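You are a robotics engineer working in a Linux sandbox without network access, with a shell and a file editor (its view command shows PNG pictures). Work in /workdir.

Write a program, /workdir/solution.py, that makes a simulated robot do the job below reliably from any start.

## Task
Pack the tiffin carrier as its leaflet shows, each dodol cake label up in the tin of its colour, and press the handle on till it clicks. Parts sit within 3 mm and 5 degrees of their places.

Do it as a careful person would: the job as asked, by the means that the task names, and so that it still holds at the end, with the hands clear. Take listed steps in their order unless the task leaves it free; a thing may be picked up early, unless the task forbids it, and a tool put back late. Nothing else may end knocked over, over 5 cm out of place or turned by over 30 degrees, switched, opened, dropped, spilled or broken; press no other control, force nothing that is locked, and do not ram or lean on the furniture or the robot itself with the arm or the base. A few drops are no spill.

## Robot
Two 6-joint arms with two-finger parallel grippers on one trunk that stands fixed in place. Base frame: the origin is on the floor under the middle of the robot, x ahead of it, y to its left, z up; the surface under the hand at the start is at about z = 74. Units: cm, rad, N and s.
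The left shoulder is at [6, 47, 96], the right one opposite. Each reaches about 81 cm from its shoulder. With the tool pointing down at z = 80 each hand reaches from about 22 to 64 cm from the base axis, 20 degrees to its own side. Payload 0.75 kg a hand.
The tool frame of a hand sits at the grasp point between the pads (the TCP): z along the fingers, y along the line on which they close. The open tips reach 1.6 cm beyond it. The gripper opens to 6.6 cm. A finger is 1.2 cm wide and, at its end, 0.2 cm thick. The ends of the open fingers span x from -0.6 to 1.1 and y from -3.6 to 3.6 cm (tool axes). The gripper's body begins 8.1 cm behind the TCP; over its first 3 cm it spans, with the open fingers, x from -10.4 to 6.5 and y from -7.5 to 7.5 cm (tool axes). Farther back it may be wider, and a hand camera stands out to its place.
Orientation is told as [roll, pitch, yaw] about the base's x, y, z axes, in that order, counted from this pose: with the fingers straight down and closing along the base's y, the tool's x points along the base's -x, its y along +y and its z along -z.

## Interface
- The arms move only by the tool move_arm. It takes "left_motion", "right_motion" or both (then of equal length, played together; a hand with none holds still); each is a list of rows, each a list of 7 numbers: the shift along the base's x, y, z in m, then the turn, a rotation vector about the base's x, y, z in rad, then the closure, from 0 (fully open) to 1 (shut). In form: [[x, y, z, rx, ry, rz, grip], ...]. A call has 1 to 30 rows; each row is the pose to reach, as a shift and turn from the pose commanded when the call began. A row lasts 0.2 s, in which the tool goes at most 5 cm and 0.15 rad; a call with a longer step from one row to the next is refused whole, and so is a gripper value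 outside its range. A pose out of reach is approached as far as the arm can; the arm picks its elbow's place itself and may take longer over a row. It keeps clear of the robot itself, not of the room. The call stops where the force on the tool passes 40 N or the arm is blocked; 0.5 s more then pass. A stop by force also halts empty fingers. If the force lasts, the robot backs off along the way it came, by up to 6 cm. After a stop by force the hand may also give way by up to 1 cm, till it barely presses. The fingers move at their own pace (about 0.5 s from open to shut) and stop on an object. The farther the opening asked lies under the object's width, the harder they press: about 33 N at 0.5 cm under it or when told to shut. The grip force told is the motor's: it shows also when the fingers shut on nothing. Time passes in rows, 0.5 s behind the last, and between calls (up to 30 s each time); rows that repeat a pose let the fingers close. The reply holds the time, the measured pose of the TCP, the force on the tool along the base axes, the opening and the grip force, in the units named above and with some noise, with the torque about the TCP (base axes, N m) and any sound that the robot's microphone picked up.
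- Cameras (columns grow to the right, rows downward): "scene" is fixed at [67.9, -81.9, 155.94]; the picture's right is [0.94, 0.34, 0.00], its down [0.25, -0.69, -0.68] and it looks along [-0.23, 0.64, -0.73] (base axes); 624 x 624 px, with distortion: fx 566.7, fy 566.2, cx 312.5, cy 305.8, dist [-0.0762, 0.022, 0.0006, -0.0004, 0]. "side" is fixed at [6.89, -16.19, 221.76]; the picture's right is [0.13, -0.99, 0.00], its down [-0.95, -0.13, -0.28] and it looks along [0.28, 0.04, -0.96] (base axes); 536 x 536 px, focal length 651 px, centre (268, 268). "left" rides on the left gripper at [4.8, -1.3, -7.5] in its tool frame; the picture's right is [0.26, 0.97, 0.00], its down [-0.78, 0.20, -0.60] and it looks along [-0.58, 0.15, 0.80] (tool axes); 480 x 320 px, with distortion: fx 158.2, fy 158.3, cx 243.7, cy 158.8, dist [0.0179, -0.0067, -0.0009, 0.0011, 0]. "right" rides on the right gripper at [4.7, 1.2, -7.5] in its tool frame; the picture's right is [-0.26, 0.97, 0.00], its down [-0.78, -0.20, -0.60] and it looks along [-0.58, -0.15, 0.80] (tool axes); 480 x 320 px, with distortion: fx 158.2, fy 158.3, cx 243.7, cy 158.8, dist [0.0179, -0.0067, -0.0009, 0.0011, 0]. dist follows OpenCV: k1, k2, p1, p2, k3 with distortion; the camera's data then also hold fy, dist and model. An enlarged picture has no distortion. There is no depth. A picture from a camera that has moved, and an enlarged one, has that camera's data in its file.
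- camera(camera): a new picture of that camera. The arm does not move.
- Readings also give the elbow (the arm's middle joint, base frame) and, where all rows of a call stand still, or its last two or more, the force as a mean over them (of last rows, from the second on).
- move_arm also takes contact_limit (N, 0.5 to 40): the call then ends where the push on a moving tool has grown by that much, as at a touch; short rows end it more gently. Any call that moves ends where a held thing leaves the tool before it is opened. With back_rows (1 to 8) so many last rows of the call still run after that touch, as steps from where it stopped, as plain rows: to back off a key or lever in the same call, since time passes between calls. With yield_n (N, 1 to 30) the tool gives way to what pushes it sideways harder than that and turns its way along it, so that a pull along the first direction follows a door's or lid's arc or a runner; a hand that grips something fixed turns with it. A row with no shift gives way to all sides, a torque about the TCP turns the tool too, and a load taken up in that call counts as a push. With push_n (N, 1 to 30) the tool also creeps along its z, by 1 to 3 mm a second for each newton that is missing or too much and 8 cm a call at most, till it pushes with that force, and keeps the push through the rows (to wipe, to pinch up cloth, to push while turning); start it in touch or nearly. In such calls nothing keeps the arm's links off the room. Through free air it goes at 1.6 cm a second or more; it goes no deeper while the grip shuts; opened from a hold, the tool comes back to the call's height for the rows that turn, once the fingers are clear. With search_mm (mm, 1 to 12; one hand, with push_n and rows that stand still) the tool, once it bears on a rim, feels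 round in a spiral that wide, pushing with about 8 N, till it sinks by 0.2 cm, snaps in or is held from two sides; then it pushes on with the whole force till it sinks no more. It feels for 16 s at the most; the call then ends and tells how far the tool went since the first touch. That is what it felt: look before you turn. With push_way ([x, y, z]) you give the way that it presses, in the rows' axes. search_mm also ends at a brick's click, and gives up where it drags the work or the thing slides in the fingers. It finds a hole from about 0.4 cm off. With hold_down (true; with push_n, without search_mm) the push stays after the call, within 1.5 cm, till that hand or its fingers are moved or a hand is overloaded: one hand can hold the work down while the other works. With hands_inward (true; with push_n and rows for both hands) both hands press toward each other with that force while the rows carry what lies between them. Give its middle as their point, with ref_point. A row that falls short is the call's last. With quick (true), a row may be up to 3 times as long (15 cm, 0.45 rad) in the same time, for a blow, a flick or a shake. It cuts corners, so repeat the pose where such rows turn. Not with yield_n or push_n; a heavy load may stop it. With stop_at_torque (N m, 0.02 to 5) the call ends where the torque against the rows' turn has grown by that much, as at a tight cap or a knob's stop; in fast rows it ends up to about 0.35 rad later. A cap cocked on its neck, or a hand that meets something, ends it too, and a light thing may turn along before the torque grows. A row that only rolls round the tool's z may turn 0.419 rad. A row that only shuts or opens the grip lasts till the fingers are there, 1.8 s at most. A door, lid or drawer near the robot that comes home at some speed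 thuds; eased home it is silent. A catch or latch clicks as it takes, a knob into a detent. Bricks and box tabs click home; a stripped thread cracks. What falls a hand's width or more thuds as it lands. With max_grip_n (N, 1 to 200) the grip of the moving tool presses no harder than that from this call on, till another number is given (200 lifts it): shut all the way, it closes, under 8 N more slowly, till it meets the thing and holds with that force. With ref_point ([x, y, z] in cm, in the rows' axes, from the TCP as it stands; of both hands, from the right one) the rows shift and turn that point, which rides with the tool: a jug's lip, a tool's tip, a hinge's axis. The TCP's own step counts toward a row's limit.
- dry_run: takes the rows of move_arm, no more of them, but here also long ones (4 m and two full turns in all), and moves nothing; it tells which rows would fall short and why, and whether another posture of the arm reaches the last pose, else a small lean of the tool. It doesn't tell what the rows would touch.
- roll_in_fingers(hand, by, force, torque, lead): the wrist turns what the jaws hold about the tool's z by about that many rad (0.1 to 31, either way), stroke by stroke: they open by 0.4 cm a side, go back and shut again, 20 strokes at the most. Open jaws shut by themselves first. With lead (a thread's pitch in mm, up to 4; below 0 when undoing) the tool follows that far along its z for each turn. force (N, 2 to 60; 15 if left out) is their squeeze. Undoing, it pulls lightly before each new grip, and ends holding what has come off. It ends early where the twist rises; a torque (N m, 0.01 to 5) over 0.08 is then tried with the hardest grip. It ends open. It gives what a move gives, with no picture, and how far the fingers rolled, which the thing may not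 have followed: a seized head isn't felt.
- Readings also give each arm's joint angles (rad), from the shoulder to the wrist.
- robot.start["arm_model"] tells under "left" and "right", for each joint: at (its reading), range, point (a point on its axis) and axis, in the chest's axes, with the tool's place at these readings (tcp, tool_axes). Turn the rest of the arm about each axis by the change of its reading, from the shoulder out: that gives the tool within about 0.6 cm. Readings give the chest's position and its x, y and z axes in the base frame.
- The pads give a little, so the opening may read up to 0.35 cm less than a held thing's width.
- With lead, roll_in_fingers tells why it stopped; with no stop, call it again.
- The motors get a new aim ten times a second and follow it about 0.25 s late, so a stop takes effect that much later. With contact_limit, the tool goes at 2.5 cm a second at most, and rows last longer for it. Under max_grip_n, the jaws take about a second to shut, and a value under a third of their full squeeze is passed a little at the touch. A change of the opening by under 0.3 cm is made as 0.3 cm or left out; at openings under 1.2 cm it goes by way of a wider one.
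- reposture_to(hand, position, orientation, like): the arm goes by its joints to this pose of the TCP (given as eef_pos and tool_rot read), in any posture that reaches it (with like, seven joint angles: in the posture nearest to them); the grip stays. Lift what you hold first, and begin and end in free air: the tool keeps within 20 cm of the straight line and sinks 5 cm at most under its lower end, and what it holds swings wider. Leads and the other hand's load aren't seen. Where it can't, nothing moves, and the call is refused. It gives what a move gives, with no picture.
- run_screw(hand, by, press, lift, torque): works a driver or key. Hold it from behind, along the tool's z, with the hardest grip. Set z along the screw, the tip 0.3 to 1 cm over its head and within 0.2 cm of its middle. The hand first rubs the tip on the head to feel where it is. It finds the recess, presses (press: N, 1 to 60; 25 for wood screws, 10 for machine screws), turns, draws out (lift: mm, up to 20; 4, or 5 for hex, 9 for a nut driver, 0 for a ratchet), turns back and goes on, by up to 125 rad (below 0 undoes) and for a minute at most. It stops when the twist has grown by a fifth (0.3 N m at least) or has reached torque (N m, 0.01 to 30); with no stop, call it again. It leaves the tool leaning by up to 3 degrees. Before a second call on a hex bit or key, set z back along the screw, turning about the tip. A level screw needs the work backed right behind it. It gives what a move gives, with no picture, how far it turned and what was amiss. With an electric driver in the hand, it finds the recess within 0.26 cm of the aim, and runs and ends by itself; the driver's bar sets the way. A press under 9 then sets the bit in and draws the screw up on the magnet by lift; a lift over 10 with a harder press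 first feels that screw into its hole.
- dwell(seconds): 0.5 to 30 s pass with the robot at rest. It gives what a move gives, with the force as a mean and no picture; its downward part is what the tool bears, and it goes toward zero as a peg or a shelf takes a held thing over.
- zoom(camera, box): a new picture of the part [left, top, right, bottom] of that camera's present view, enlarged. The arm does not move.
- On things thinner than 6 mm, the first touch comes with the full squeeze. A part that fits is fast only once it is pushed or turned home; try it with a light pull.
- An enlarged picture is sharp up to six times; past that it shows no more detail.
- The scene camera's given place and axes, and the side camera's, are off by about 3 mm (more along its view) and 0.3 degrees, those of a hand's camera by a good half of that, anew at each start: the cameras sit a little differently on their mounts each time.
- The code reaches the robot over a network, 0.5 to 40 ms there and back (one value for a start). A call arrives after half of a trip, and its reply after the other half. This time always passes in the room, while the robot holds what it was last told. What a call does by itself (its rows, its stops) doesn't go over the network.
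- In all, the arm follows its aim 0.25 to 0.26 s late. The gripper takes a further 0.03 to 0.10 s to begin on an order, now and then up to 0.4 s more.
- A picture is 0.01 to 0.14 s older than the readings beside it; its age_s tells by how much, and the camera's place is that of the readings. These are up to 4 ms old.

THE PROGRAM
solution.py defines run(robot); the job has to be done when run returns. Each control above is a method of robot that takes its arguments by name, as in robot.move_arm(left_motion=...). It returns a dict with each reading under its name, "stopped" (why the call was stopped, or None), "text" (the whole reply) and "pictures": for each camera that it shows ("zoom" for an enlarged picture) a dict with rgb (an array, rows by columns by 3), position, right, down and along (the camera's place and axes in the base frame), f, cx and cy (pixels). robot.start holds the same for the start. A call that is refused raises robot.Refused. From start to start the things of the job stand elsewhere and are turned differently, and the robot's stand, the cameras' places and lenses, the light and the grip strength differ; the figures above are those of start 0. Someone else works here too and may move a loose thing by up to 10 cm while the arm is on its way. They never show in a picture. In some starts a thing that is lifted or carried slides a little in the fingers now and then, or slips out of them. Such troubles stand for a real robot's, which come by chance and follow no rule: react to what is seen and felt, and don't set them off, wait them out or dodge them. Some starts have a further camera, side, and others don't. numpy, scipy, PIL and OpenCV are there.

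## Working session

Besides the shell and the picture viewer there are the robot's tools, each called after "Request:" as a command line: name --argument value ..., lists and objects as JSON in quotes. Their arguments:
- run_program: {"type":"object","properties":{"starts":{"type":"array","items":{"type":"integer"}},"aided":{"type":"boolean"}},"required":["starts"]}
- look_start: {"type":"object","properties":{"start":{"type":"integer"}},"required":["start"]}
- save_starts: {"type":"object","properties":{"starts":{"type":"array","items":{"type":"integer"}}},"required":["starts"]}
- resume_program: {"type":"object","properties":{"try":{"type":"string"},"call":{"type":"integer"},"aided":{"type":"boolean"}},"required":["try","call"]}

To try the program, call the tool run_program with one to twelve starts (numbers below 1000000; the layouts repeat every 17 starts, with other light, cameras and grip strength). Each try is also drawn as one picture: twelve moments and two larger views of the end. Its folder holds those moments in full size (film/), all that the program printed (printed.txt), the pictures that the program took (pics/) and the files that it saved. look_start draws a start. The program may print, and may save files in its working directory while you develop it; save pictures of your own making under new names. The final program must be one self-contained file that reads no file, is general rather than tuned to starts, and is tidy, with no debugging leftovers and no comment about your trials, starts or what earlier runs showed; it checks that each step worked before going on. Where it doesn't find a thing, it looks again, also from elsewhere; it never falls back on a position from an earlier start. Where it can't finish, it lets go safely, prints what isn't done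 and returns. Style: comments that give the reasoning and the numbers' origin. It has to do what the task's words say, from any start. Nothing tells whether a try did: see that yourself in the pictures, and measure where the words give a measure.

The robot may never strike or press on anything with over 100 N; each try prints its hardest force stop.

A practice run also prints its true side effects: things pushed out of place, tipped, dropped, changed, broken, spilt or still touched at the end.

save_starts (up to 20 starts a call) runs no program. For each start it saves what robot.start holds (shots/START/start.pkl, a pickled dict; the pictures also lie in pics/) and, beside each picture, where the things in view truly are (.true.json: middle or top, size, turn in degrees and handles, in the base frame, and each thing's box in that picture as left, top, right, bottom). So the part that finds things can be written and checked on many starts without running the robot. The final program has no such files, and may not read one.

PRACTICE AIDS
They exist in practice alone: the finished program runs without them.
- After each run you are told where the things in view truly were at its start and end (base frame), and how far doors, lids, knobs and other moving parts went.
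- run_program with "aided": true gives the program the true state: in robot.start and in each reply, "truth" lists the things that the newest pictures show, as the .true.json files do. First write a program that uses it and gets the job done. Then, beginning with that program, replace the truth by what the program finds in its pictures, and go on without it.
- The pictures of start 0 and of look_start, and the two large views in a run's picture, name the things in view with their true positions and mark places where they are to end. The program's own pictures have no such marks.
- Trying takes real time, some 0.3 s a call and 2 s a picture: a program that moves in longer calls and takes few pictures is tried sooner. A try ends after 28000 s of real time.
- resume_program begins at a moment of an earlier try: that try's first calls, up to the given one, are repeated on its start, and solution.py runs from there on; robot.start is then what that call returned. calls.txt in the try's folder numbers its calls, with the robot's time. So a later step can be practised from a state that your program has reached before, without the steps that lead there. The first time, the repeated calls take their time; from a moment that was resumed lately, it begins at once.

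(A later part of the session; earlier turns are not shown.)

```bash
cd /workdir; cat src/40_vision.py src/60_cell.py
```

```text
# ----------------------------------------------------------------------------
# Seeing: fitting the shapes' edges to the edges in pictures
# ----------------------------------------------------------------------------

def doubts(across, height, tilt, spin):
    """Standard deviations of a pose: shifts along, then turns about the base's axes."""
    return np.array([across, across, height, tilt, tilt, spin])


SURE = doubts(1e-3, 1e-3, 1e-5, 1e-5)
# Fixed draws from a normal distribution, to spread trial poses over a doubt.
DRAWS = np.vstack([np.zeros(6), np.random.default_rng(0).normal(size=(399, 6))])


class Body:
    """A shape at a pose T, believed beforehand to lie within doubt of prior."""

    def __init__(self, shape, T, doubt=SURE):
        self.shape, self.T, self.prior, self.doubt = shape, T, T, doubt


class View:
    """An undistorted picture. T, in doubt like a body's pose, is the pose of what
    carries the camera: the tool for a hand's camera, else the camera itself."""

    def __init__(self, picture, doubt=SURE, tool=None):
        told = camera_pose(picture)
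        self.T = self.prior = told if tool is None else tool
        self.mount, self.doubt = inverse(self.T) @ told, doubt
        self.f, self.centre = picture["f"], np.array([picture["cx"], picture["cy"]])
        self.rgb = np.asarray(picture["rgb"], np.float32)
        self.size = np.array(self.rgb.shape[1::-1])
        self.screens = []  # (shape, the body or view whose pose it has or None for this view, margin)
        # The root evens out contrast between dark and light surroundings. Colour is
        # tripled, as wood on wood differs in little else, and smoothed more, being grainier.
        root = np.sqrt(self.rgb / 255 + 0.01)
        self.image = (cv2.GaussianBlur(root, (0, 0), 0.7)
                      + 2 * cv2.GaussianBlur(root - root.mean(2, keepdims=True), (0, 0), 1.3))
        self.cache = {}

    @property
    def camera(self):
        return self.T @ self.mount

    def project(self, points):
        C = self.camera
        c = (points - C[:3, 3]) @ C[:3, :3]
        return self.centre + self.f * c[..., :2] / np.maximum(c[..., 2:], 0.1)

    def scale(self, point):
        """Pixels to a centimetre near point."""
        return self.f / max(moved(inverse(self.camera), point)[2], 1.0)

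    def from_above(self, middle, reach, scale=8.0):
        """The picture as if the camera looked straight down at the square round middle.

        In it, a thing that is moved over the table keeps its size and nearly its outline.
        """
        eye, size = self.camera[:3, 3], int(2 * reach * scale)
        centre = size / 2 + scale * (eye - middle)[:2] * [1, -1]
        square = corners([-reach, reach], [-reach, reach], [0]) / 4 + middle
        warp = cv2.getPerspectiveTransform(
            np.float32(self.project(square)), np.float32(size / 2 + scale * (square - middle)[:, :2] * [1, -1]))
        rgb = cv2.warpPerspective(self.rgb, warp, (size, size), borderMode=cv2.BORDER_REPLICATE)
        return View(dict(rgb=rgb, position=eye, right=X, down=-Y, along=-Z, f=scale * (eye - middle)[2],
                         cx=centre[0], cy=centre[1]))

    def behind(self, bodies):
        """The same view, told of bodies that may hide things in it."""
        view = copy.copy(self)
        view.screens = self.screens + [(body.shape, body, 0.08) for body in bodies]
        return view

    def shows(self, points, own=None):
        """Which points are in the picture and behind no screen but the body own."""
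        uv = self.project(points)
        seen = np.all((uv > 2) & (uv < self.size - 3), -1)
        for shape, owner, margin in self.screens:
            if (owner or self) is not own:
                back = inverse((owner or self).T)
                seen &= ~shape.hides(moved(back, points), moved(back, self.camera[:3, 3]), margin)
        return seen

    def read(self, image, uv):
        flat = np.asarray(uv, np.float32).reshape(-1, uv.shape[-2], 2)
        values = cv2.remap(image, flat, None, cv2.INTER_LINEAR, borderMode=cv2.BORDER_REPLICATE)
        return values.reshape(uv.shape[:-1] + image.shape[2:])

    def slope(self, blur):
        """The colours' slopes along both picture axes at this blur, and a faint edge's slope."""
        blur = round(2 * max(blur, 0.8)) / 2
        if blur not in self.cache:
            smooth = cv2.GaussianBlur(self.image, (0, 0), blur)
            dx, dy = (cv2.Sobel(smooth, cv2.CV_32F, *k, scale=1 / 8) for k in ((1, 0), (0, 1)))
            grain = np.median(np.hypot(dx[::4, ::4], dy[::4, ::4]).sum(2))
            self.cache[blur] = dx, dy, max(2.5 * grain, 0.02 / blur)
        return self.cache[blur]

    def strength(self, uv, normals, signs, blur):
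        """0..1: how much of an edge lies at uv across the normals, lighter where signs say."""
        dx, dy, faint = self.slope(blur)
        return edge_strength(self.read(dx, uv), self.read(dy, uv), normals, signs, faint)

    def strength_maps(self, step, border):
        """The strength at every step-th pixel, for 16 normals with a sign and 8 without."""
        if (step, border) not in self.cache:
            dx, dy, faint = self.slope(0.6 * step)
            maps = [edge_strength(dx[::step, ::step], dy[::step, ::step],
                                  np.float32(heading(k * math.pi / 8)[:2]), np.float32(k < 16), faint)
                    for k in range(24)]
            self.cache[step, border] = np.pad(np.float32(maps), ((0, 0), (border, border + 1), (border, border + 1)))
        return self.cache[step, border]

    def outline(self, body, keyed=None):
        """The body's edge samples that show: their points, pixels, normals and signs."""
        T = body.T
        s, seen = body.shape.edges(moved(inverse(T), self.camera[:3, 3]))
        s = s[seen if keyed is None else seen & ((s[:, 12] > 0) == keyed)]
        s = s[self.shows(moved(T, s[:, :3]), body)]
        points = moved(T, s[:, :3])
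        uv = self.project(points)
        tangents = unit(self.project(points + 0.01 * s[:, 3:6] @ T[:3, :3].T) - uv)
        normals = tangents[:, ::-1] * [1, -1]
        lighter = self.project(points + 0.01 * s[:, 6:9] @ T[:3, :3].T) - uv
        return points, uv, normals, np.sign((lighter * normals).sum(1).round(9))

    def rates(self, points, normals, pivot):
        """Pixels by which points cross their edges for each of six motions about pivot."""
        C = self.camera
        c = (points - C[:3, 3]) @ C[:3, :3]
        across = (np.c_[normals, -(normals * c[:, :2]).sum(1) / c[:, 2]] * self.f / c[:, 2:]) @ C[:3, :3].T
        return np.c_[across, np.cross(points - pivot, across)]

    def colour(self, points, own):
        """Hue (degrees), saturation and value of the median colour at those points of the body own that show."""
        points = moved(own.T, points)
        seen = self.shows(points, own)
        rgb = np.median(self.read(self.rgb, self.project(points[seen] if seen.any() else points)), 0) / 255
        return cv2.cvtColor(np.float32([[rgb]]), cv2.COLOR_RGB2HSV)[0, 0]


def edge_strength(dx, dy, normals, signs, faint):
    """Slope across an edge counts for it and slope along it against it; it saturates past faint."""
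    across = dx * normals[..., :1] + dy * normals[..., 1:]
    along = dy * normals[..., :1] - dx * normals[..., 1:]
    ones = np.ones(3, np.float32)
    size = (np.where(signs == 0, np.abs(across) @ ones, signs * (across @ ones)) - np.abs(along) @ ones).clip(0)
    return size / (size + faint)


def strengths(view, body):
    _, uv, normals, signs = view.outline(body)
    return view.strength(uv, normals, signs, 1.0) if len(uv) else np.zeros(0)


def match(view, body):
    """0..1: the mean edge strength under the body's outline; little if little of it shows."""
    found = strengths(view, body)
    return found.sum() / (len(found) + 10)


def edge_offsets(view, body, reach):
    """For each edge sample: its point, normal, the offset (px) to the picture's edge, a weight."""
    points, uv, normals, signs = view.outline(body)
    if len(uv) == 0:
        return points, normals, np.zeros(0), np.zeros(0)
    reach = max(reach * view.scale(body.T[:3, 3]), 2.0)
    ticks = np.linspace(-reach, reach, 21)
    profile = view.strength(uv[:, None] + ticks[:, None] * normals[:, None], normals[:, None],
                            signs[:, None], reach / 8)
    left, mid, right = profile[:, :-2], profile[:, 1:-1], profile[:, 2:]
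    merit = mid * ((mid > left) & (mid >= right)) * np.exp(-1.5 * (ticks[1:-1] / reach) ** 2)
    best = (np.arange(len(uv)), merit.argmax(1))
    fine = 0.5 * (left[best] - right[best]) / np.minimum(left[best] - 2 * mid[best] + right[best], -1e-6)
    return (points, normals, ticks[1:-1][best[1]] + fine.clip(-0.5, 0.5) * (ticks[1] - ticks[0]),
            mid[best] ** 2 * (merit[best] > 0))


def adjust(views, bodies, reach=0.3, rounds=6):
    """Fit bodies and cameras together by least squares on the edge offsets.

    Edges are sought within reach cm at first and ever nearer after. The priors
    hold whatever the pictures leave open.
    """
    free = [*views, *bodies]
    stiffness = np.diag(np.concatenate([k.doubt for k in free]) ** -2.0)
    for span in np.geomspace(reach, 0.1, rounds):
        rows, offsets, weights, widths = [], [], [], []
        for v, view in enumerate(views):
            for b, body in enumerate(bodies, len(views)):
                points, normals, offset, weight = edge_offsets(view, body, span)
                J = np.zeros((len(points), len(free), 6))
                J[:, b] = view.rates(points, normals, body.T[:3, 3])
                J[:, v] = -view.rates(points, normals, view.T[:3, 3])
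                rows.append(J.reshape(len(points), 6 * len(free)))
                offsets.append(offset)
                weights.append(weight)
                widths.append(np.full(len(points), max(0.35 * span * view.scale(body.T[:3, 3]), 0.7)))
        J, offset, weight, width = (np.concatenate(k) for k in (rows, offsets, weights, widths))
        pull = np.concatenate([difference(k.T, k.prior) for k in free])
        d = 0 * pull
        for _ in range(4):
            # Edge errors are far from independent, hence twice the width as their deviation.
            w = weight / (1 + ((offset - J @ d) / width) ** 2) ** 2 / (2 * width) ** 2
            d = np.linalg.solve(J.T @ (w[:, None] * J) + stiffness, J.T @ (w * offset) + stiffness @ pull)
        for k, step in zip(free, d.reshape(-1, 6)):
            k.T = nudged(k.T, step)


def scan(view, body, poses, reach, grain=0.15, keyed=None, apart=None):
    """Try each of poses at every shift across the line of sight, up to reach cm in steps of grain.

    Gives (score, pose) pairs, the best first: one for each of poses or, with
    apart, one for each place that is the best within so many cm.
    """
    start, scale = body.T, view.scale(body.T[:3, 3])
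    step = max(2, round(grain * scale))
    border = 4 * math.ceil(reach * scale / step / 4)
    maps, width = view.strength_maps(step, border), 2 * border + 1
    scores = np.zeros((len(poses), width, width), np.float32)
    for score, body.T in zip(scores, poses):
        _, uv, normals, signs = view.outline(body, keyed)
        sector = np.round(np.arctan2(normals[:, 1], normals[:, 0]) * 8 / math.pi).astype(int)
        sector = np.where(signs == 0, 16 + sector % 8, (sector + 8 * (signs < 0)) % 16)
        picks = np.c_[sector, np.round(uv / step).astype(int)][::1 + len(uv) // 200]
        for k, u, v in picks:
            score += maps[k, v:v + width, u:u + width]
        score /= len(picks) + 10
    body.T = start
    if apart is None:
        peaks = [(k, *divmod(score.argmax(), width)) for k, score in enumerate(scores)]
    else:
        best = scores.max(0)
        tops = np.argwhere((best == ndimage.maximum_filter(best, round(2 * apart * scale / step))) & (best > 0.1))
        peaks = [(scores[:, v, u].argmax(), v, u) for v, u in tops]
    peaks.sort(key=lambda peak: -scores[peak])
    return [(scores[k, v, u], shifted(poses[k], view.camera[:3, :2] @ [u - border, v - border] * step / scale))
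            for k, v, u in peaks]


def seek(view, body, doubt, reach, trials=60):
    """The score and the pose, within about doubt of the body's, that suit this one picture best.

    Edge fits stick at wrong edges a few millimetres off, so the most promising
    of many trial poses are fitted, and then poses close to the best of these.
    """
    kept = body.T, body.prior, body.doubt, view.T, view.prior, view.doubt
    guess, view.prior, view.doubt, body.doubt = body.T, view.T, SURE, doubt
    poses, fits = [nudged(guess, d * doubt) for d in DRAWS[:trials]], []
    for grain, count in ((0.2, 4), (0.1, 3)):
        for _, T in scan(view, body, poses, reach, grain)[:count]:
            body.T, body.prior = T, pose(guess[:3, :3], T[:3, 3])
            adjust([view], [body])
            unlikely = ((difference(guess, body.T) / doubt)[3:] ** 2).sum()
            fits.append((match(view, body) - 0.003 * unlikely, body.T))
        best = max(fits, key=lambda fit: fit[0])
        poses, reach = [nudged(best[1], 0.4 * d * doubt) for d in DRAWS[:1 + trials // 2]], min(reach, 0.8)
    body.T, body.prior, body.doubt, view.T, view.prior, view.doubt = kept
    return best


def spins(view, body, span, count):
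    """Turns of the body about its own axis, up to span and 8 degrees apart, that best suit its keyed edges."""
    start, found = body.T, []
    for _, T in scan(view, body, [spun(start, a) for a in np.arange(-span, span, 2 * DEG)], 0.4, 0.1, keyed=True):
        angle = spin_between(start, T)
        if all(abs(wrap(angle - other, math.pi)) > 8 * DEG for other in found):
            found.append(angle)
    return found[:count]




# ----------------------------------------------------------------------------
# What is known of the table, and the looks that keep it up to date
# ----------------------------------------------------------------------------

# Three overlapping squares cover all of the table that either arm can pick from.
TILES, TILE_REACH = corners([49], (-42, -2, 38), [TABLE]), 26
TOOL_DOUBT = doubts(0.6, 0.6, 3 * DEG, 3 * DEG)  # "some millimetres and mostly 2 to 6 degrees"


class Cell:
    def __init__(self, robot):
        self.robot = robot
        self.left, self.right = self.arms = [Arm(robot, hand) for hand in ("left", "right")]
        self.left.other, self.right.other = self.right, self.left
        self.cameras = [camera for camera in ("scene", "side") if camera in robot.start["pictures"]]
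        self.parts = {}  # the loose parts, and "base" for the carrier as far as it is packed
        self.boards, self.packed, self.area = [], (), None
        self.misses = []  # (kind, place) where a close look showed no such part
        self.failures = []  # (name, arm, tool pose) of the grasps that led to trouble

    @property
    def carrier(self):
        return self.parts["base"]

    @property
    def missing(self):
        return [name for name in ("base", *SEATS) if name not in self.parts and name not in self.packed]

    def floor(self, points, margin):
        """The height of the surface under each set of points; NaN if a board's edge comes within margin."""
        height = np.full(points.shape[:-2], TABLE)
        for board in self.boards:
            outside = (np.abs(moved(inverse(board), points)[..., :2]) - BOARD[:2]).max(-1)
            height += np.where(outside.max(-1) < -margin, BOARD[2], np.where(outside.min(-1) < margin, np.nan, 0))
        return height

    def mark_area(self):
        """Only the boards and the strip between them are known to be table with nothing else on it."""
        known = [moved(board, KINDS["board"].shape.cloud) for board in self.boards]
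        if len(known) < 2:
            known += [part.points for part in self.parts.values()]
        self.area = ConvexHull(np.vstack(known)[:, :2]).equations

    def beyond(self, points):
        """How far points stand out of the known area, away from the robot or to its sides.

        The leaflet begins 4.5 cm or more behind the boards and leans back by 27 degrees.
        """
        sides = self.area[self.area[:, 0] > -0.5]
        return (points[..., :2] @ sides[:, :2].T + sides[:, 2]).max(-1) - 3 - 0.4 * (points[..., 2] - TABLE)

    def enlarge(self, camera, C, points, margin):
        """A picture of points with margin cm round them, by a camera that is thought to be at C."""
        whole = self.robot.start["pictures"][camera]
        size = np.array(whole["rgb"].shape[1::-1])
        c = moved(inverse(C), points)
        uv = whole["f"] * c[:, :2] / c[:, 2:].clip(1) + [whole["cx"], whole["cy"]]
        extent = np.ptp(uv, axis=0) + 2 * margin * whole["f"] / max(c[:, 2].mean(), 1)
        half = size / 2 * np.clip((extent / size).max(), 0.18, 1)  # it is sharp up to six times
        middle = np.clip((uv.min(0) + uv.max(0)) / 2, half, size - half)
        return self.robot.zoom(camera=camera, box=[int(k) for k in (*(middle - half), *(middle + half))])[
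            "pictures"]["zoom"]

    def screened(self, view, points):
        """The view, told of the parts that may hide some of points."""
        aim, eye = points.mean(0), view.camera[:3, 3]
        radius = norm(points - aim, axis=1).max() + 2
        return view.behind(part for part in self.parts.values() if from_segment(part.points, aim, eye).min() < radius)

    def fixed_view(self, camera, points, margin):
        picture = self.enlarge(camera, camera_pose(self.robot.start["pictures"][camera]), points, margin)
        return View(picture).behind(arm.body for arm in self.arms)

    def hand_view(self, arm, points, margin, doubt=TOOL_DOUBT):
        view = View(self.enlarge(arm.hand, arm.tool @ arm.mount, points, margin), doubt, arm.read)
        view.T = view.prior = arm.tool
        view.screens.append((finger_shape(round(arm.opening, 1)), None, 0.15))
        return view

    def ground(self, view, part):
        """Fit a lying part to a view. It lies level unless a board's edge props it, with its middle off the board."""
        floor = float(self.floor(moved(part.T, part.footprint), 0.6))
        if self.floor(part.middle[None], 1.2) > TABLE:
            floor = TABLE + BOARD[2]
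        part.level = not math.isnan(floor)
        if not part.level:
            for _ in range(2):
                sole = moved(part.T, part.footprint) - Z * part.sizes.rest * (part.kind == "handle")
                score = rest_on(view, part, part.T[2, 3] + (self.floor(sole[:, None], 0) - sole[:, 2]).max(), 0.15)
            return score
        score = rest_on(view, part, floor + part.sizes.rest, 0.05)
        level = part.flat(part.middle * [1, 1, 0] + Z * floor, yaw_of(part.T))
        part.level = len(self.boards) == 2 or norm(difference(level, part.T)[3:]) < 6 * DEG
        if part.level:
            part.T = level
        return score

    def find_boards(self, looks):
        found = [(score, T, view) for view, middle, reach in looks
                 for score, T in leads(view, middle, reach, "board", KINDS["board"].shape)[:6]]
        for _, T, view in sorted(found, key=lambda lead: -lead[0]):
            if len(self.boards) < 2 and all(norm((T - other)[:2, 3]) > 2 * BOARD[1] for other in self.boards):
                board = Part("board", upright([*T[:2, 3], TABLE + BOARD[2]], yaw_of(T)))
                board.doubt = doubts(1.0, 0.01, 1e-5, 0.05)
                adjust([view], [board], 0.8)
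                if name_of(view, board) and match(view, board) > 0.3:
                    self.boards.append(board.T)

    def vacant(self, part):
        """Whether part lies clear of all known parts, give or take 2.5 cm."""
        return all(norm((moved(part.T, part.discs)[:, None] - moved(other.T, other.discs))[..., :2], axis=-1).min()
                   > part.sizes.span + other.sizes.span - 2.5 for other in self.parts.values())

    def examine(self, view, part, reach):
        """Fit a lying part to a view. Gives the name that its colours suggest, and its score."""
        view = self.screened(view, part.points)
        _, part.T = find(view, part, reach, spin=0 if part.sighted else math.pi / 2)
        score = self.ground(view, part)
        return name_of(view, part), score * min(1, 2.5 * view.shows(part.points, part).mean())

    def search(self, looks):
        """Find missing parts in looks, each a view with the middle and reach of what it shows.

        Large things come first: their edges mimic the small ones, and are screened off once known.
        """
        for kind in ("base", "tin", "lid", "cake", "handle"):
            if not any(name.endswith(kind) for name in self.missing):
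                continue
            shape, found = carrier_shape(self.packed) if kind == "base" else KINDS[kind].shape, []
            for view, middle, reach in looks:
                leading = [Part(kind, T) for _, T in
                           leads(view, middle, reach, kind, shape.plain if kind == "tin" else shape)]
                for part in [part for part in leading if self.vacant(part)][:6]:
                    part.shape = shape
                    part.name, score = self.examine(view, part, 1.0)
                    misses = sum(k == kind and norm((p - part.middle)[:2]) < 3 for k, p in self.misses)
                    found.append((score - 0.1 * misses, part))
            for score, part in sorted(found, key=lambda lead: -lead[0]):
                #D dbg_lead(part, score)
                if score > SEEN and part.name in self.missing and self.vacant(part):
                    self.parts[part.name] = part

    def track(self, part, views):
        """Refresh a part's pose from the first of views that has it in sight; False if it doesn't show there."""
        before, level = part.T, part.level
        view = next((view for view in views
                     if self.screened(view, part.points).shows(part.points, part).mean() > 0.6), None)
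        if view is None:
            return True
        name, score = self.examine(view, part, 1.5)
        #D dbg_track(part, name, score)
        if name not in (part.name, None) or score < SEEN + 0.1 * (name is None):
            part.T, part.level = before, level
            return False
        if part.keyed and part.sighted:  # the hands' cameras tell its turn better
            part.T = spun(part.T, spin_between(part.T, before))
        part.surveyed = True
        return True

    def tiles(self, camera):
        return [(self.fixed_view(camera, middle[None], TILE_REACH + 1), middle, TILE_REACH) for middle in TILES]

    def survey(self):
        """With both arms parked: see that each part is where it was, and find those that aren't.

        The scene camera's slant shows colours and tilts best; the side camera is asked for what it can't see.
        """
        self.parts = {name: part for name, part in self.parts.items() if not part.lost}
        tiles, unseen = functools.cache(self.tiles), []
        for camera in self.cameras:
            if len(self.boards) < 2:
                self.find_boards(tiles(camera))
        for part in list(self.parts.values()):
            nearest = norm(TILES - part.middle, axis=1).argmin()
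            if not self.track(part, (tiles(camera)[nearest][0] for camera in self.cameras)):
                unseen.append(self.parts.pop(part.name))
        for camera in self.cameras:
            if self.missing:
                self.search(tiles(camera))
        for part in unseen:  # these cameras' word counts only against parts that they showed before
            if not part.surveyed:
                self.parts.setdefault(part.name, part)
        if self.boards or self.parts:
            self.mark_area()
        #D dbg_parts(self, "survey")
```

```bash
cd /workdir; cat src/30_shapes.py src/35_parts.py; cat tmp/dev.py tmp/lib.py tmp/ld.py tmp/hs.py
```

```text
# ----------------------------------------------------------------------------
# Shapes of the parts and of the gripper (measured in enlarged pictures)
# ----------------------------------------------------------------------------

def corners(xs, ys, zs):
    return np.array([[x, y, z] for x in xs for y in ys for z in zs], float)


def circle(radius, z, count=16):
    return radius * heading(np.arange(count) * 2 * math.pi / count) + Z * z


class Solid:
    """A convex body, kept as its face planes."""

    def __init__(self, vertices):
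        self.vertices = np.asarray(vertices, float)
        planes = np.unique(ConvexHull(self.vertices).equations.round(5), axis=0)
        self.normals, self.offsets = planes[:, :3], planes[:, 3]

    def raised(self, height):
        return Solid(self.vertices + Z * height)

    def distance(self, points):
        """No more than the points' distance from the body; below zero inside it."""
        return (points @ self.normals.T + self.offsets).max(-1)

    def hides(self, points, eye, grow):
        outside = points @ self.normals.T + self.offsets - grow
        rate = (eye - points) @ self.normals.T
        t = -outside / np.where(np.abs(rate) < 1e-9, 1e-9, rate)
        return np.where(rate < 0, t, 0).max(1).clip(0) < np.where(rate >= 0, t, 1).min(1).clip(None, 1)


class Wall:
    """A thin upright tube with a floor: a tin."""

    def __init__(self, radius, low, high):
        self.radius, self.low, self.high = radius, low, high
        self.vertices = np.vstack([circle(radius, z, 32) for z in np.linspace(low, high, 3)])

    def raised(self, height):
        return Wall(self.radius, self.low + height, self.high + height)

    def hides(self, points, eye, grow):
        d = eye - points
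        a = (d[:, :2] ** 2).sum(1) + 1e-9
        b = (d[:, :2] * points[:, :2]).sum(1) / a
        t = (self.low + 0.6 - points[:, 2]) / (d[:, 2] + 1e-9)  # 0.6: just over the rim of a tin below
        hidden = (t > 0) & (t < 1) & (norm((points + t[:, None] * d)[:, :2], axis=1) < self.radius)
        square = b * b - ((points[:, :2] ** 2).sum(1) - (self.radius + max(grow, 0)) ** 2) / a
        for sign in (-1, 1):
            t = -b + sign * np.sqrt(square.clip(0))
            z = points[:, 2] + t * d[:, 2]
            hidden |= (square > 0) & (t > 0) & (t < 1) & (z > self.low - grow) & (z < self.high + grow)
        return hidden


class Shape:
    """The edges by which a part is recognised, and the bodies that hide things.

    An edge sample is a point, its tangent, the way to its lighter side (zero
    if either may be lighter), a direction from which alone it shows (zero if
    from any), and whether it tells the part's turn about its own axis.
    """

    def __init__(self):
        self.samples, self.barrels, self.solids = np.zeros((0, 13)), np.zeros((0, 8)), []

    def cloud(self):
        """Points on the shape, about 6 mm apart, to measure clearances to."""
        points = np.vstack([self.samples[:, :3], self.barrels[:, :3]] + [s.vertices for s in self.solids])
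        return points[np.unique(np.round(points / 0.6), axis=0, return_index=True)[1]]

    def hedge(self):
        """Points 2 cm apart or less all over the bodies of a shape that has no edges."""
        points = np.vstack([np.linspace(a, b, 7) for solid in self.solids
                            for a, b in itertools.combinations(solid.vertices, 2)])
        return points[np.unique(np.round(points / 1.5), axis=0, return_index=True)[1]]

    def hull(self):
        """A coarse convex body round the shape, to measure a carried part's clearances from."""
        ways = corners(*[(-1, 0, 1)] * 3)
        return Solid(self.cloud[np.unique((self.cloud @ ways.T).argmax(0))])

    def plain(self):
        """What of the shape looks the same at any turn about its axis."""
        shape = Shape()
        shape.samples, shape.barrels = self.samples[self.samples[:, 12] == 0], self.barrels
        shape.solids = [solid for solid in self.solids if isinstance(solid, Wall)]
        return shape

    def add(self, points, tangents, lighter=0, facing=0, keyed=False):
        blank = np.zeros_like(points)
        self.samples = np.vstack([self.samples, np.c_[points, blank + tangents, blank + lighter,
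                                                      blank + facing, blank[:, 0] + keyed]])

    def line(self, a, b, gap=0.25, facing=0):
        a, b = np.array(a, float), np.array(b, float)
        count = max(1, round(norm(b - a) / gap))
        self.add(a + np.outer((np.arange(count) + 0.5) / count, b - a), unit(b - a), 0, facing, True)

    def loop(self, points, gap=0.25):
        for a, b in zip(points, np.roll(points, 1, 0)):
            self.line(a, b, gap)

    def ring(self, radius, z, count, lighter=0, facing=0):
        """lighter: +1 outside, -1 inside; facing: +1 its near half only, -1 its far half."""
        out = circle(1, 0, count)
        self.add(out * radius + Z * z, np.cross(Z, out), lighter * out, facing * out)

    def box(self, xs, ys, zs, gap=0.25):
        c = corners(xs, ys, zs)
        for i in range(8):
            for bit in (1, 2, 4):
                if not i & bit:
                    self.line(c[i], c[i | bit], gap)
        self.solids.append(Solid(c))

    def barrel(self, a, b, radius, gap=0.4, end_radius=None):
        """A cylinder or slim cone from a to b, known by its two outlines."""
        a, b = np.array(a, float), np.array(b, float)
        count, growth = max(1, round(norm(b - a) / gap)), (end_radius or radius) - radius
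        share = (np.arange(count)[:, None] + 0.5) / count
        rows = np.c_[a + share * (b - a), 0 * share + unit(b - a), radius + share * growth,
                     0 * share + growth / norm(b - a)]
        self.barrels = np.vstack([self.barrels, rows])

    def include(self, other, height):
        """Take in another shape, raised by height. It has some play, so its small keyed edges count less."""
        kept = (other.samples[:, 12] == 0) | (np.arange(len(other.samples)) % 5 == 0)
        self.samples = np.vstack([self.samples, other.samples[kept] + height * np.eye(13)[2]])
        self.barrels = np.vstack([self.barrels, other.barrels + height * np.eye(8)[2]])
        self.solids += [solid.raised(height) for solid in other.solids]

    def edges(self, eye):
        """All samples as seen from eye (in the part's axes), and which of them show."""
        middle, axis, radius, flare = np.split(self.barrels, [3, 6, 7], 1)
        sight = np.cross(axis, np.cross(eye - middle, axis))
        lean = (radius / norm(sight, axis=1, keepdims=True)).clip(0, 1)
        outs = [lean * unit(sight) + side * np.sqrt(1 - lean ** 2) * np.cross(axis, unit(sight)) for side in (-1, 1)]
        s = np.vstack([self.samples] + [np.c_[middle + radius * out, axis + flare * out, np.zeros((len(out), 7))]
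                                        for out in outs])
        return s, (((eye - s[:, :3]) * s[:, 9:12]).sum(1) >= 0) & ~self.hides(s[:, :3], eye, -0.02)

    def hides(self, points, eye, grow):
        hidden = np.zeros(len(points), bool)
        for solid in self.solids:
            hidden |= solid.hides(points, eye, grow)
        return hidden

# A tin's axes: origin in the middle of its rim, z up, x through its lugs or straps.
RIM, WALL, TIN_HEIGHT, PITCH = 5.0, 4.86, 4.5, 4.0  # WALL: the middle of the wall
STRAP, STRAP_TOP, LUG_BOTTOM = 5.7, 15.4, -1.65
CAKE_RADIUS, CAKE_HEIGHT = 2.8, 2.6  # a cake's origin is the middle of its label
SKIRT, KNOB_TOP = 0.6, 2.2  # below and above the lid's origin, which sits in the rim's plane
GRIP_HEIGHT, GRIP_RADIUS = 4.0, 0.9  # the handle's origin is under the middle of its bar
BOARD = np.array([15.0, 12.5, 0.8])  # half its length, half its width, its thickness
TABLE = 74.0
FLOOR = -4.1  # of a tin, inside

# The leaflet's steps in their order, each with the height of the part's origin over the base's rim.
SEATS = {"green cake": FLOOR + CAKE_HEIGHT}
for level, colour in enumerate(("yellow", "red", "purple"), 1):
    SEATS[colour + " tin"] = level * PITCH
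    SEATS[colour + " cake"] = level * PITCH + FLOOR + CAKE_HEIGHT
SEATS.update(lid=3 * PITCH, handle=STRAP_TOP - 1.2)


def bowl():
    """A tin without lugs: a dark rim, light inside."""
    shape = Shape()
    shape.ring(4.765, 0, 90, -1, 1)
    shape.ring(4.765, -0.16, 90, -1, -1)
    shape.ring(5.015, 0, 36, 1, -1)
    shape.ring(5.015, -0.11, 48, 0, 1)
    shape.ring(4.94, -3.92, 36, 0, 1)
    shape.barrel([0, 0, -3.92], [0, 0, -0.3], 4.94)
    shape.solids.append(Wall(WALL, -TIN_HEIGHT, -0.05))
    return shape


def tin_shape():
    shape = bowl()
    for k in (-1, 1):
        shape.box([5.17 * k, 6.24 * k], [-1.025, 1.025], [LUG_BOTTOM, -0.64], 0.2)
        shape.loop(corners([5.48 * k, 5.925 * k], [-0.71, 0.71], [-0.64])[[0, 1, 3, 2]], 0.2)
    return shape


def base_shape():
    shape = bowl()
    for x in (-STRAP, STRAP):
        shape.box([x - 0.15, x + 0.15], [-0.6, 0.6], [-3.7, 14.8], 0.6)
        shape.loop([[x, -0.6, 14.8], [x, -0.25, STRAP_TOP], [x, 0.25, STRAP_TOP], [x, 0.6, 14.8]], 0.2)
    return shape


def cake_shape():
    shape = Shape()
    shape.ring(1.505, 0, 36, -1)  # the white label, and the coloured ring on it
    shape.ring(1.38, 0, 24, 1)
    shape.ring(1.27, 0, 24, -1)
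    shape.ring(2.78, -0.46, 72, 0, -1)
    shape.ring(2.72, -CAKE_HEIGHT, 24, 0, 1)
    shape.ring(2.72, -CAKE_HEIGHT, 72, -1, 1)  # the wrapper gleams along its lower edge
    shape.barrel([0, 0, -2.4], [0, 0, -0.5], 2.78, 0.2)
    shape.solids.append(Solid(np.vstack([circle(2.7, -2.55), circle(2.7, -0.45), circle(2.45, 0)])))
    return shape


def lid_shape():
    shape = Shape()
    shape.ring(5.045, 0.24, 100, 0, -1)
    shape.ring(5.045, 0, 100, 0, 1)
    shape.ring(4.62, -SKIRT, 72, 0, 1)
    shape.ring(1.085, 1.93, 36, 1, -1)  # the dark knob
    shape.ring(1.085, 0.71, 36, 1, 1)
    shape.barrel([0, 0, 0.75], [0, 0, 1.85], 1.085, 0.2)
    shape.solids.append(Solid(np.vstack([circle(5, 0.03), circle(5, 0.2), circle(1, 0.65)])))
    shape.solids.append(Solid(np.vstack([circle(4.6, -SKIRT), circle(4.6, 0)])))
    shape.solids.append(Solid(np.vstack([circle(1.03, 0.7), circle(1.03, 1.9)])))
    return shape


@functools.cache
def carrier_shape(packed):
    """The base with the parts named in packed; cakes lie too deep to tell anything."""
    shape = base_shape()
    for name in packed:
        if not name.endswith("cake"):
            shape.include(KINDS[name.split()[-1]].shape, SEATS[name])
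    return shape


def handle_shape():
    shape = Shape()
    top = Z * GRIP_HEIGHT
    shape.box([-5.17, 5.17], [-1.0, 1.0], [0.02, 0.38], 0.5)
    shape.barrel(top - 2.5 * X, top + 2.5 * X, GRIP_RADIUS, 0.2)
    shape.solids.append(Solid(np.vstack([circle(r, x)[:, ::-1] + top for r, x in
                                         ((0.62, -3.55), (0.86, -2.5), (0.86, 2.5), (0.62, 3.55))])))
    for k in (-1, 1):
        shape.box([5.17 * k, 6.24 * k], [-1.02, 1.02], [0, 1.47], 0.3)
        shape.barrel(top + 2.6 * k * X, top + 3.6 * k * X, GRIP_RADIUS, 0.2, 0.66)
        shape.loop(circle(0.66, 3.6 * k)[:, ::-1] + top)
        bend = [[k * (4.7 + math.sin(a)), 0, 3.0 + math.cos(a)] for a in np.linspace(0, math.pi / 2, 5)]
        rod = [top + 3.7 * k * X, *bend, [STRAP * k, 0, 1.6]]
        for a, b in zip(rod, rod[1:]):
            shape.barrel(a, b, 0.235)
    return shape


@functools.cache
def gripper_shape(opening, side):
    """The gripper's bodies in tool axes: two fingers, their rail, two cameras, the wrist."""
    shape, g = Shape(), opening / 2
    for k in (-1, 1):
        shape.solids.append(Solid(np.vstack([
            corners([-0.6, 0.65], [k * g, k * (g + 0.25)], [1.6]),
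            corners([-2.05, 2.05], [k * (g + 0.3), k * (g + 2.2)], [-3.6]),
            corners([-2.65, 2.65], [k * (g + 0.6), k * (g + 2.7)], [-5.4, -6.2]),
            corners([-2.2, 1.7], [k * (g + 0.7), k * (g + 2.6)], [-8.1])])))
    for box in (([-3.2, 2.2], [-7.5, 7.5], [-9.9, -7.8]),
                ([3.6, 6.5], [-1.25 * side - 2.2, -1.25 * side + 2.2], [-9.6, -7.7]),
                ([-10.4, -6.5], [-2.2, 2.2], [-12.9, -8.9]),
                ([-6.5, -4], [-1.3, 1.3], [-12.6, -11]),
                ([-4, 2.5], [-2.8, 2.8], [-22, -9.9])):
        shape.solids.append(Solid(corners(*box)))
    return shape


@functools.cache
def finger_shape(opening):
    """All that a hand's own camera sees of it."""
    shape = Shape()
    shape.solids = gripper_shape(opening, 1).solids[:2]
    return shape


def board_shape():
    shape = Shape()
    shape.loop(corners([-BOARD[0], BOARD[0]], [-BOARD[1], BOARD[1]], [0])[[0, 1, 3, 2]], 0.5)
    return shape


# rest: height of the origin over the surface it lies on. foot: radius of what touches that
# surface. span: half its width from above. opening: of the fingers on the way in. force: of the grip; a cake
# dents from 7 N on.
Kind = namedtuple("Kind", "shape rest foot span opening force")
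KINDS = {
    "base": Kind(base_shape(), TIN_HEIGHT, 4.9, RIM, 2.8, 200),
    "tin": Kind(tin_shape(), TIN_HEIGHT, 4.9, RIM, 2.8, 200),
    "cake": Kind(cake_shape(), CAKE_HEIGHT, CAKE_RADIUS, CAKE_RADIUS, FULL_OPENING, 4.5),
    "lid": Kind(lid_shape(), SKIRT, 4.7, 5.1, 4.5, 200),
    "handle": Kind(handle_shape(), 1.0, 6.7, 3.0, 3.4, 200),
    "board": Kind(board_shape(), BOARD[2], 0, 0, 0, 0),
}




import pickle, traceback, time, re
TRUTH = {}
class Rec:
    """records all calls"""
    def __init__(s, robot):
        s._r = robot; s.start = robot.start; s.Refused = robot.Refused; s.log = [('start', {}, robot.start)]; s.sounds = []; s.n = 0
    def __getattr__(s, n):
        def f(**kw):
            r = getattr(s._r, n)(**kw); s.log.append((n, kw, dict(r, pictures={c: dict(p, rgb=cv2.imencode('.png', p['rgb'])[1].tobytes()) for c, p in r.get('pictures', {}).items()}))); s.n += 1
            TRUTH.update({t['name']: t for t in r.get('truth', [])})
            extra = [l for l in r['text'].split('\n') if n != 'zoom' and not re.match(r'(time|left_|right_|chest|left joints|right joints)', l)]
            if extra: s.sounds += extra; dbg('  ## ' + ' / '.join(extra)[:300])
            return r
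        return f
    def heard(s):
        o, s.sounds = s.sounds, []; return len(o)
    def tag(s, name, **kw): s.log.append(('tag', dict(name=name, **kw), {}))
    def save(s): pickle.dump(s.log, open('log.pkl', 'wb'))
DBG = []; REC = [None]
def dbg(t): DBG.append('%3d %s' % (REC[0].n if REC[0] else 0, t))
def fmt(d): return '(%.2f %.2f %.2f|%.1f %.1f %.1f)' % (*d[:3], *(d[3:] / DEG))
def true_name(n): return dict(base='green tiffin tin', lid='tiffin lid', handle='tiffin handle').get(n) or n.replace(' tin', ' tiffin tin').replace(' cake', ' dodol cake')
OFF = dict(base=-5.45, tin=2.25, cake=1.3, lid=-.8, handle=-2.45)
def centre(p): return p.T[:3, 3] - OFF[p.kind] * p.T[:3, 2]
def vs(p):
    t = TRUTH.get(true_name(p.name))
    if not t: return ''
    return 'vs[%.1f %.1f %.1f t%.0f/%d y%.0f]' % (*(centre(p) - t['centre']), tilt_of(p.T) / DEG, t['tilt'], 0 if p.round else wrap(yaw_of(p.T) / DEG - t['yaw'], 180))
def vs_rel(p, c):
    t, u = TRUTH.get(true_name(p.name)), TRUTH.get(true_name('base'))
    if not (t and u): return ''
    return 'rel[%.2f %.2f %.2f t%d/%d y%.0f]' % (*(centre(p) - centre(c) - t['centre'] + u['centre']), t['tilt'], u['tilt'], 0 if p.round else wrap((yaw_of(p.T) - yaw_of(c.T)) / DEG - t['yaw'] + u['yaw'], 180))
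def dbg_parts(cell, what):
    if REC[0]: REC[0].tag(what, parts={n: p.T for n, p in cell.parts.items()}, boards=list(cell.boards), packed=cell.packed, truth=dict(TRUTH))
    bad = [f'{n} {vs(p)}' for n, p in cell.parts.items() if true_name(n) in TRUTH and norm(centre(p) - TRUTH[true_name(n)]['centre']) > 1.3]
    dbg(f'{what}: boards={len(cell.boards)} missing={cell.missing} {bad or ""}')
def dbg_watch(free, poses, scores, fits):
    far, near, carrier, part = [copy.copy(k) for k in free]
    far.T, near.T, carrier.T, part.T = poses
    dbg(f"   watch {np.round(100*np.array(scores)).astype(int)} {np.argmax([sum(f[0]) for f in fits])} dt={norm(difference(near.prior,near.T)[:3]):.2f} {vs_rel(part,carrier)}")
    if REC[0]: REC[0].tag('watch', far=far.camera, near=near.camera, tool=near.T, carrier=carrier.T, part=part.T, pname=part.name, truth=dict(TRUTH))
def dbg_lead(p, s): pass
def dbg_track(p, name, s):
    if name != p.name or s < SEEN: dbg(f'  untracked {p.name} as {name} {s:.2f} {vs(p)}')
def true_misfit(p):
    t, b = TRUTH.get(true_name(p.name)), TRUTH.get(true_name('base'))
    if not (t and b): return ''
    d = np.array(t['centre']) - b['centre'] + [0, 0, 5.45 + OFF[p.kind] - SEATS[p.name]]
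    return 'true[%.1f %.1f %.1f t%d]' % (*d, t['tilt'])
real_run = run
def run(robot):
    REC[0] = robot = Rec(robot); t0 = time.process_time()
    try: real_run(robot)
    except Exception:
        dbg(traceback.format_exc()); print(traceback.format_exc()[-400:])
    finally:
        dbg('cpu %.0f mem %d' % (time.process_time() - t0, __import__('resource').getrusage(0).ru_maxrss // 1024)); open('dbg.txt', 'w').write('\n'.join(DBG) + '\n'); robot.save()
import sys;sys.path.insert(0,'/workdir/tmp')
from ld import *
for f in sorted(glob.glob('/workdir/src/*.py')): exec(compile(open(f).read().replace('#D return','return'),f,'exec'))
def draw(view,bodies,s=2,crop=True):
    im=cv2.resize((255*(view.rgb/255)**.7).astype(np.uint8),None,fx=s,fy=s,interpolation=cv2.INTER_CUBIC);U=[]
    for b,col in zip(bodies,[(0,255,0),(255,0,255),(0,200,255),(255,120,0)]*3):
        _,uv,n,_=view.outline(b);U.append(uv)
        for p in uv: cv2.circle(im,tuple(np.round(((p+.5)*s-.5)*8).astype(int)),7,col,-1,cv2.LINE_AA,3)
    U=np.vstack(U)
    if crop and len(U)>5:
        a=((U.min(0)-15)*s).astype(int).clip(0);b=((U.max(0)+15)*s).astype(int);im=im[a[1]:b[1],a[0]:b[0]]
    return im
def kind_of(n): return 'base' if n.startswith('green tiffin') else n.split()[-1]
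def truth_of(L): return [kw['T'] for n,kw,r in L if n=='tag' and kw['name']=='truth'][0]
def true_name(n): return dict(base='green tiffin tin',lid='tiffin lid',handle='tiffin handle').get(n) or n.replace(' tin',' tiffin tin').replace(' cake',' dodol cake')
OFF=dict(base=-5.45,tin=2.25,cake=1.3,lid=-.8,handle=-2.45)
def versus(part,t):
    c=part.T[:3,3]-OFF[part.kind]*part.T[:3,2]
    return c-t['centre'],tilt_of(part.T)/DEG-t['tilt'],0 if part.round else wrap(yaw_of(part.T)/DEG-t['yaw'],180)
def dbg_lead(*a): pass
import pickle,glob,sys,cv2,numpy as np
sys.path.insert(0,'/workdir/tmp')
from mont import mont
np.set_printoptions(suppress=True,linewidth=200,precision=2)
def last(): return sorted(glob.glob('/workdir/runs/*'))[-1]
class Pic(dict):
    def __getitem__(s,k):
        v=dict.__getitem__(s,k)
        return cv2.imdecode(np.frombuffer(v,np.uint8),1) if isinstance(v,bytes) else v
def load(d=None):
    L=pickle.load(open((d or last())+'/log.pkl','rb'))
    for n,kw,r in L:
        if r.get('pictures'): r['pictures']={c:Pic(p) for c,p in r['pictures'].items()}
    return L
def tagged(L):
    out={}
    for i,(n,kw,r) in enumerate(L):
        if n=='tag' and i+1<len(L) and L[i+1][2].get('pictures'): out[kw['name']]=list(L[i+1][2]['pictures'].values())[0]
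    return out
def show(ims,cols,size,out='/workdir/tmp/m1.png',names=None):
    res=[]
    for k,im in enumerate(ims):
        s=min(size[0]/im.shape[1],size[1]/im.shape[0]);a=cv2.resize(im[...,::-1],None,fx=s,fy=s,interpolation=cv2.INTER_CUBIC if s>1 else cv2.INTER_AREA)
        b=np.zeros((size[1],size[0],3),np.uint8);b[:a.shape[0],:a.shape[1]]=a[:size[1],:size[0]]
        if names: cv2.putText(b,str(names[k]),(4,14),0,.5,(0,0,0),3);cv2.putText(b,str(names[k]),(4,14),0,.5,(0,255,255),1)
        res.append(b)
    mont(res,cols,out)
# hs.py RUN [every] : replays the surveys of a try from scratch
exec(open('/workdir/tmp/lib.py').read().replace(".replace('#D return','return')",".replace('#D return','return').replace('#D dbg_lead','dbg_lead')"));import time
L=load('/workdir/runs/'+sys.argv[1]);Zs=[];k=-1;S=0;t0=time.time();E={};SC={}
def dbg_lead(p,s):
    if p.name in c.missing or p.name in c.parts:
        t=kw['truth'][true_name(p.name)];SC.setdefault((p.kind,bool(norm(versus(p,t)[0][:2])<2.5)),[]).append(s)
class RB:
    start=L[0][2];q=[]
    def zoom(s,**kw): return dict(pictures=dict(zoom=s.q.pop(0)))
for n,kw,r in L:
    if n!='tag': k+=1
    if n=='zoom' and kw['camera']=='scene' : Zs.append((k,kw['box'],r['pictures']['zoom']))
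    if n=='tag' and kw['name']=='survey':
        S+=1
        if S==1: boxes=[z[1] for z in Zs[:3]]
        if S%int(sys.argv[2] if len(sys.argv)>2 else 2)!=1: continue
        c=Cell(RB());c.packed=kw['packed'];RB.q=[[z[2] for z in Zs if z[1]==b][-1] for b in boxes]
        c.boards=list(kw['boards']);c.search(c.tiles('scene'))
        bad=[]
        for m,p in c.parts.items():
            e,t,y=versus(p,kw['truth'][true_name(m)]);E.setdefault(p.kind,[]).append([norm(e),abs(t),abs(y)])
            if norm(e)>1.6 or abs(t)>9 or abs(y)>10: bad.append('%s %s t%.0f y%.0f'%(m,e.round(1),t,y))
        if bad or c.missing: print(k,c.missing,bad)
print({m:np.median(v,0).round(1).tolist() for m,v in E.items()},S,'%ds'%(time.time()-t0))
print({k[0]+'+-'[not k[1]]:np.round(np.sort(v)[:2] if k[1] else np.sort(v)[-2:],2).tolist() for k,v in sorted(SC.items())})
```

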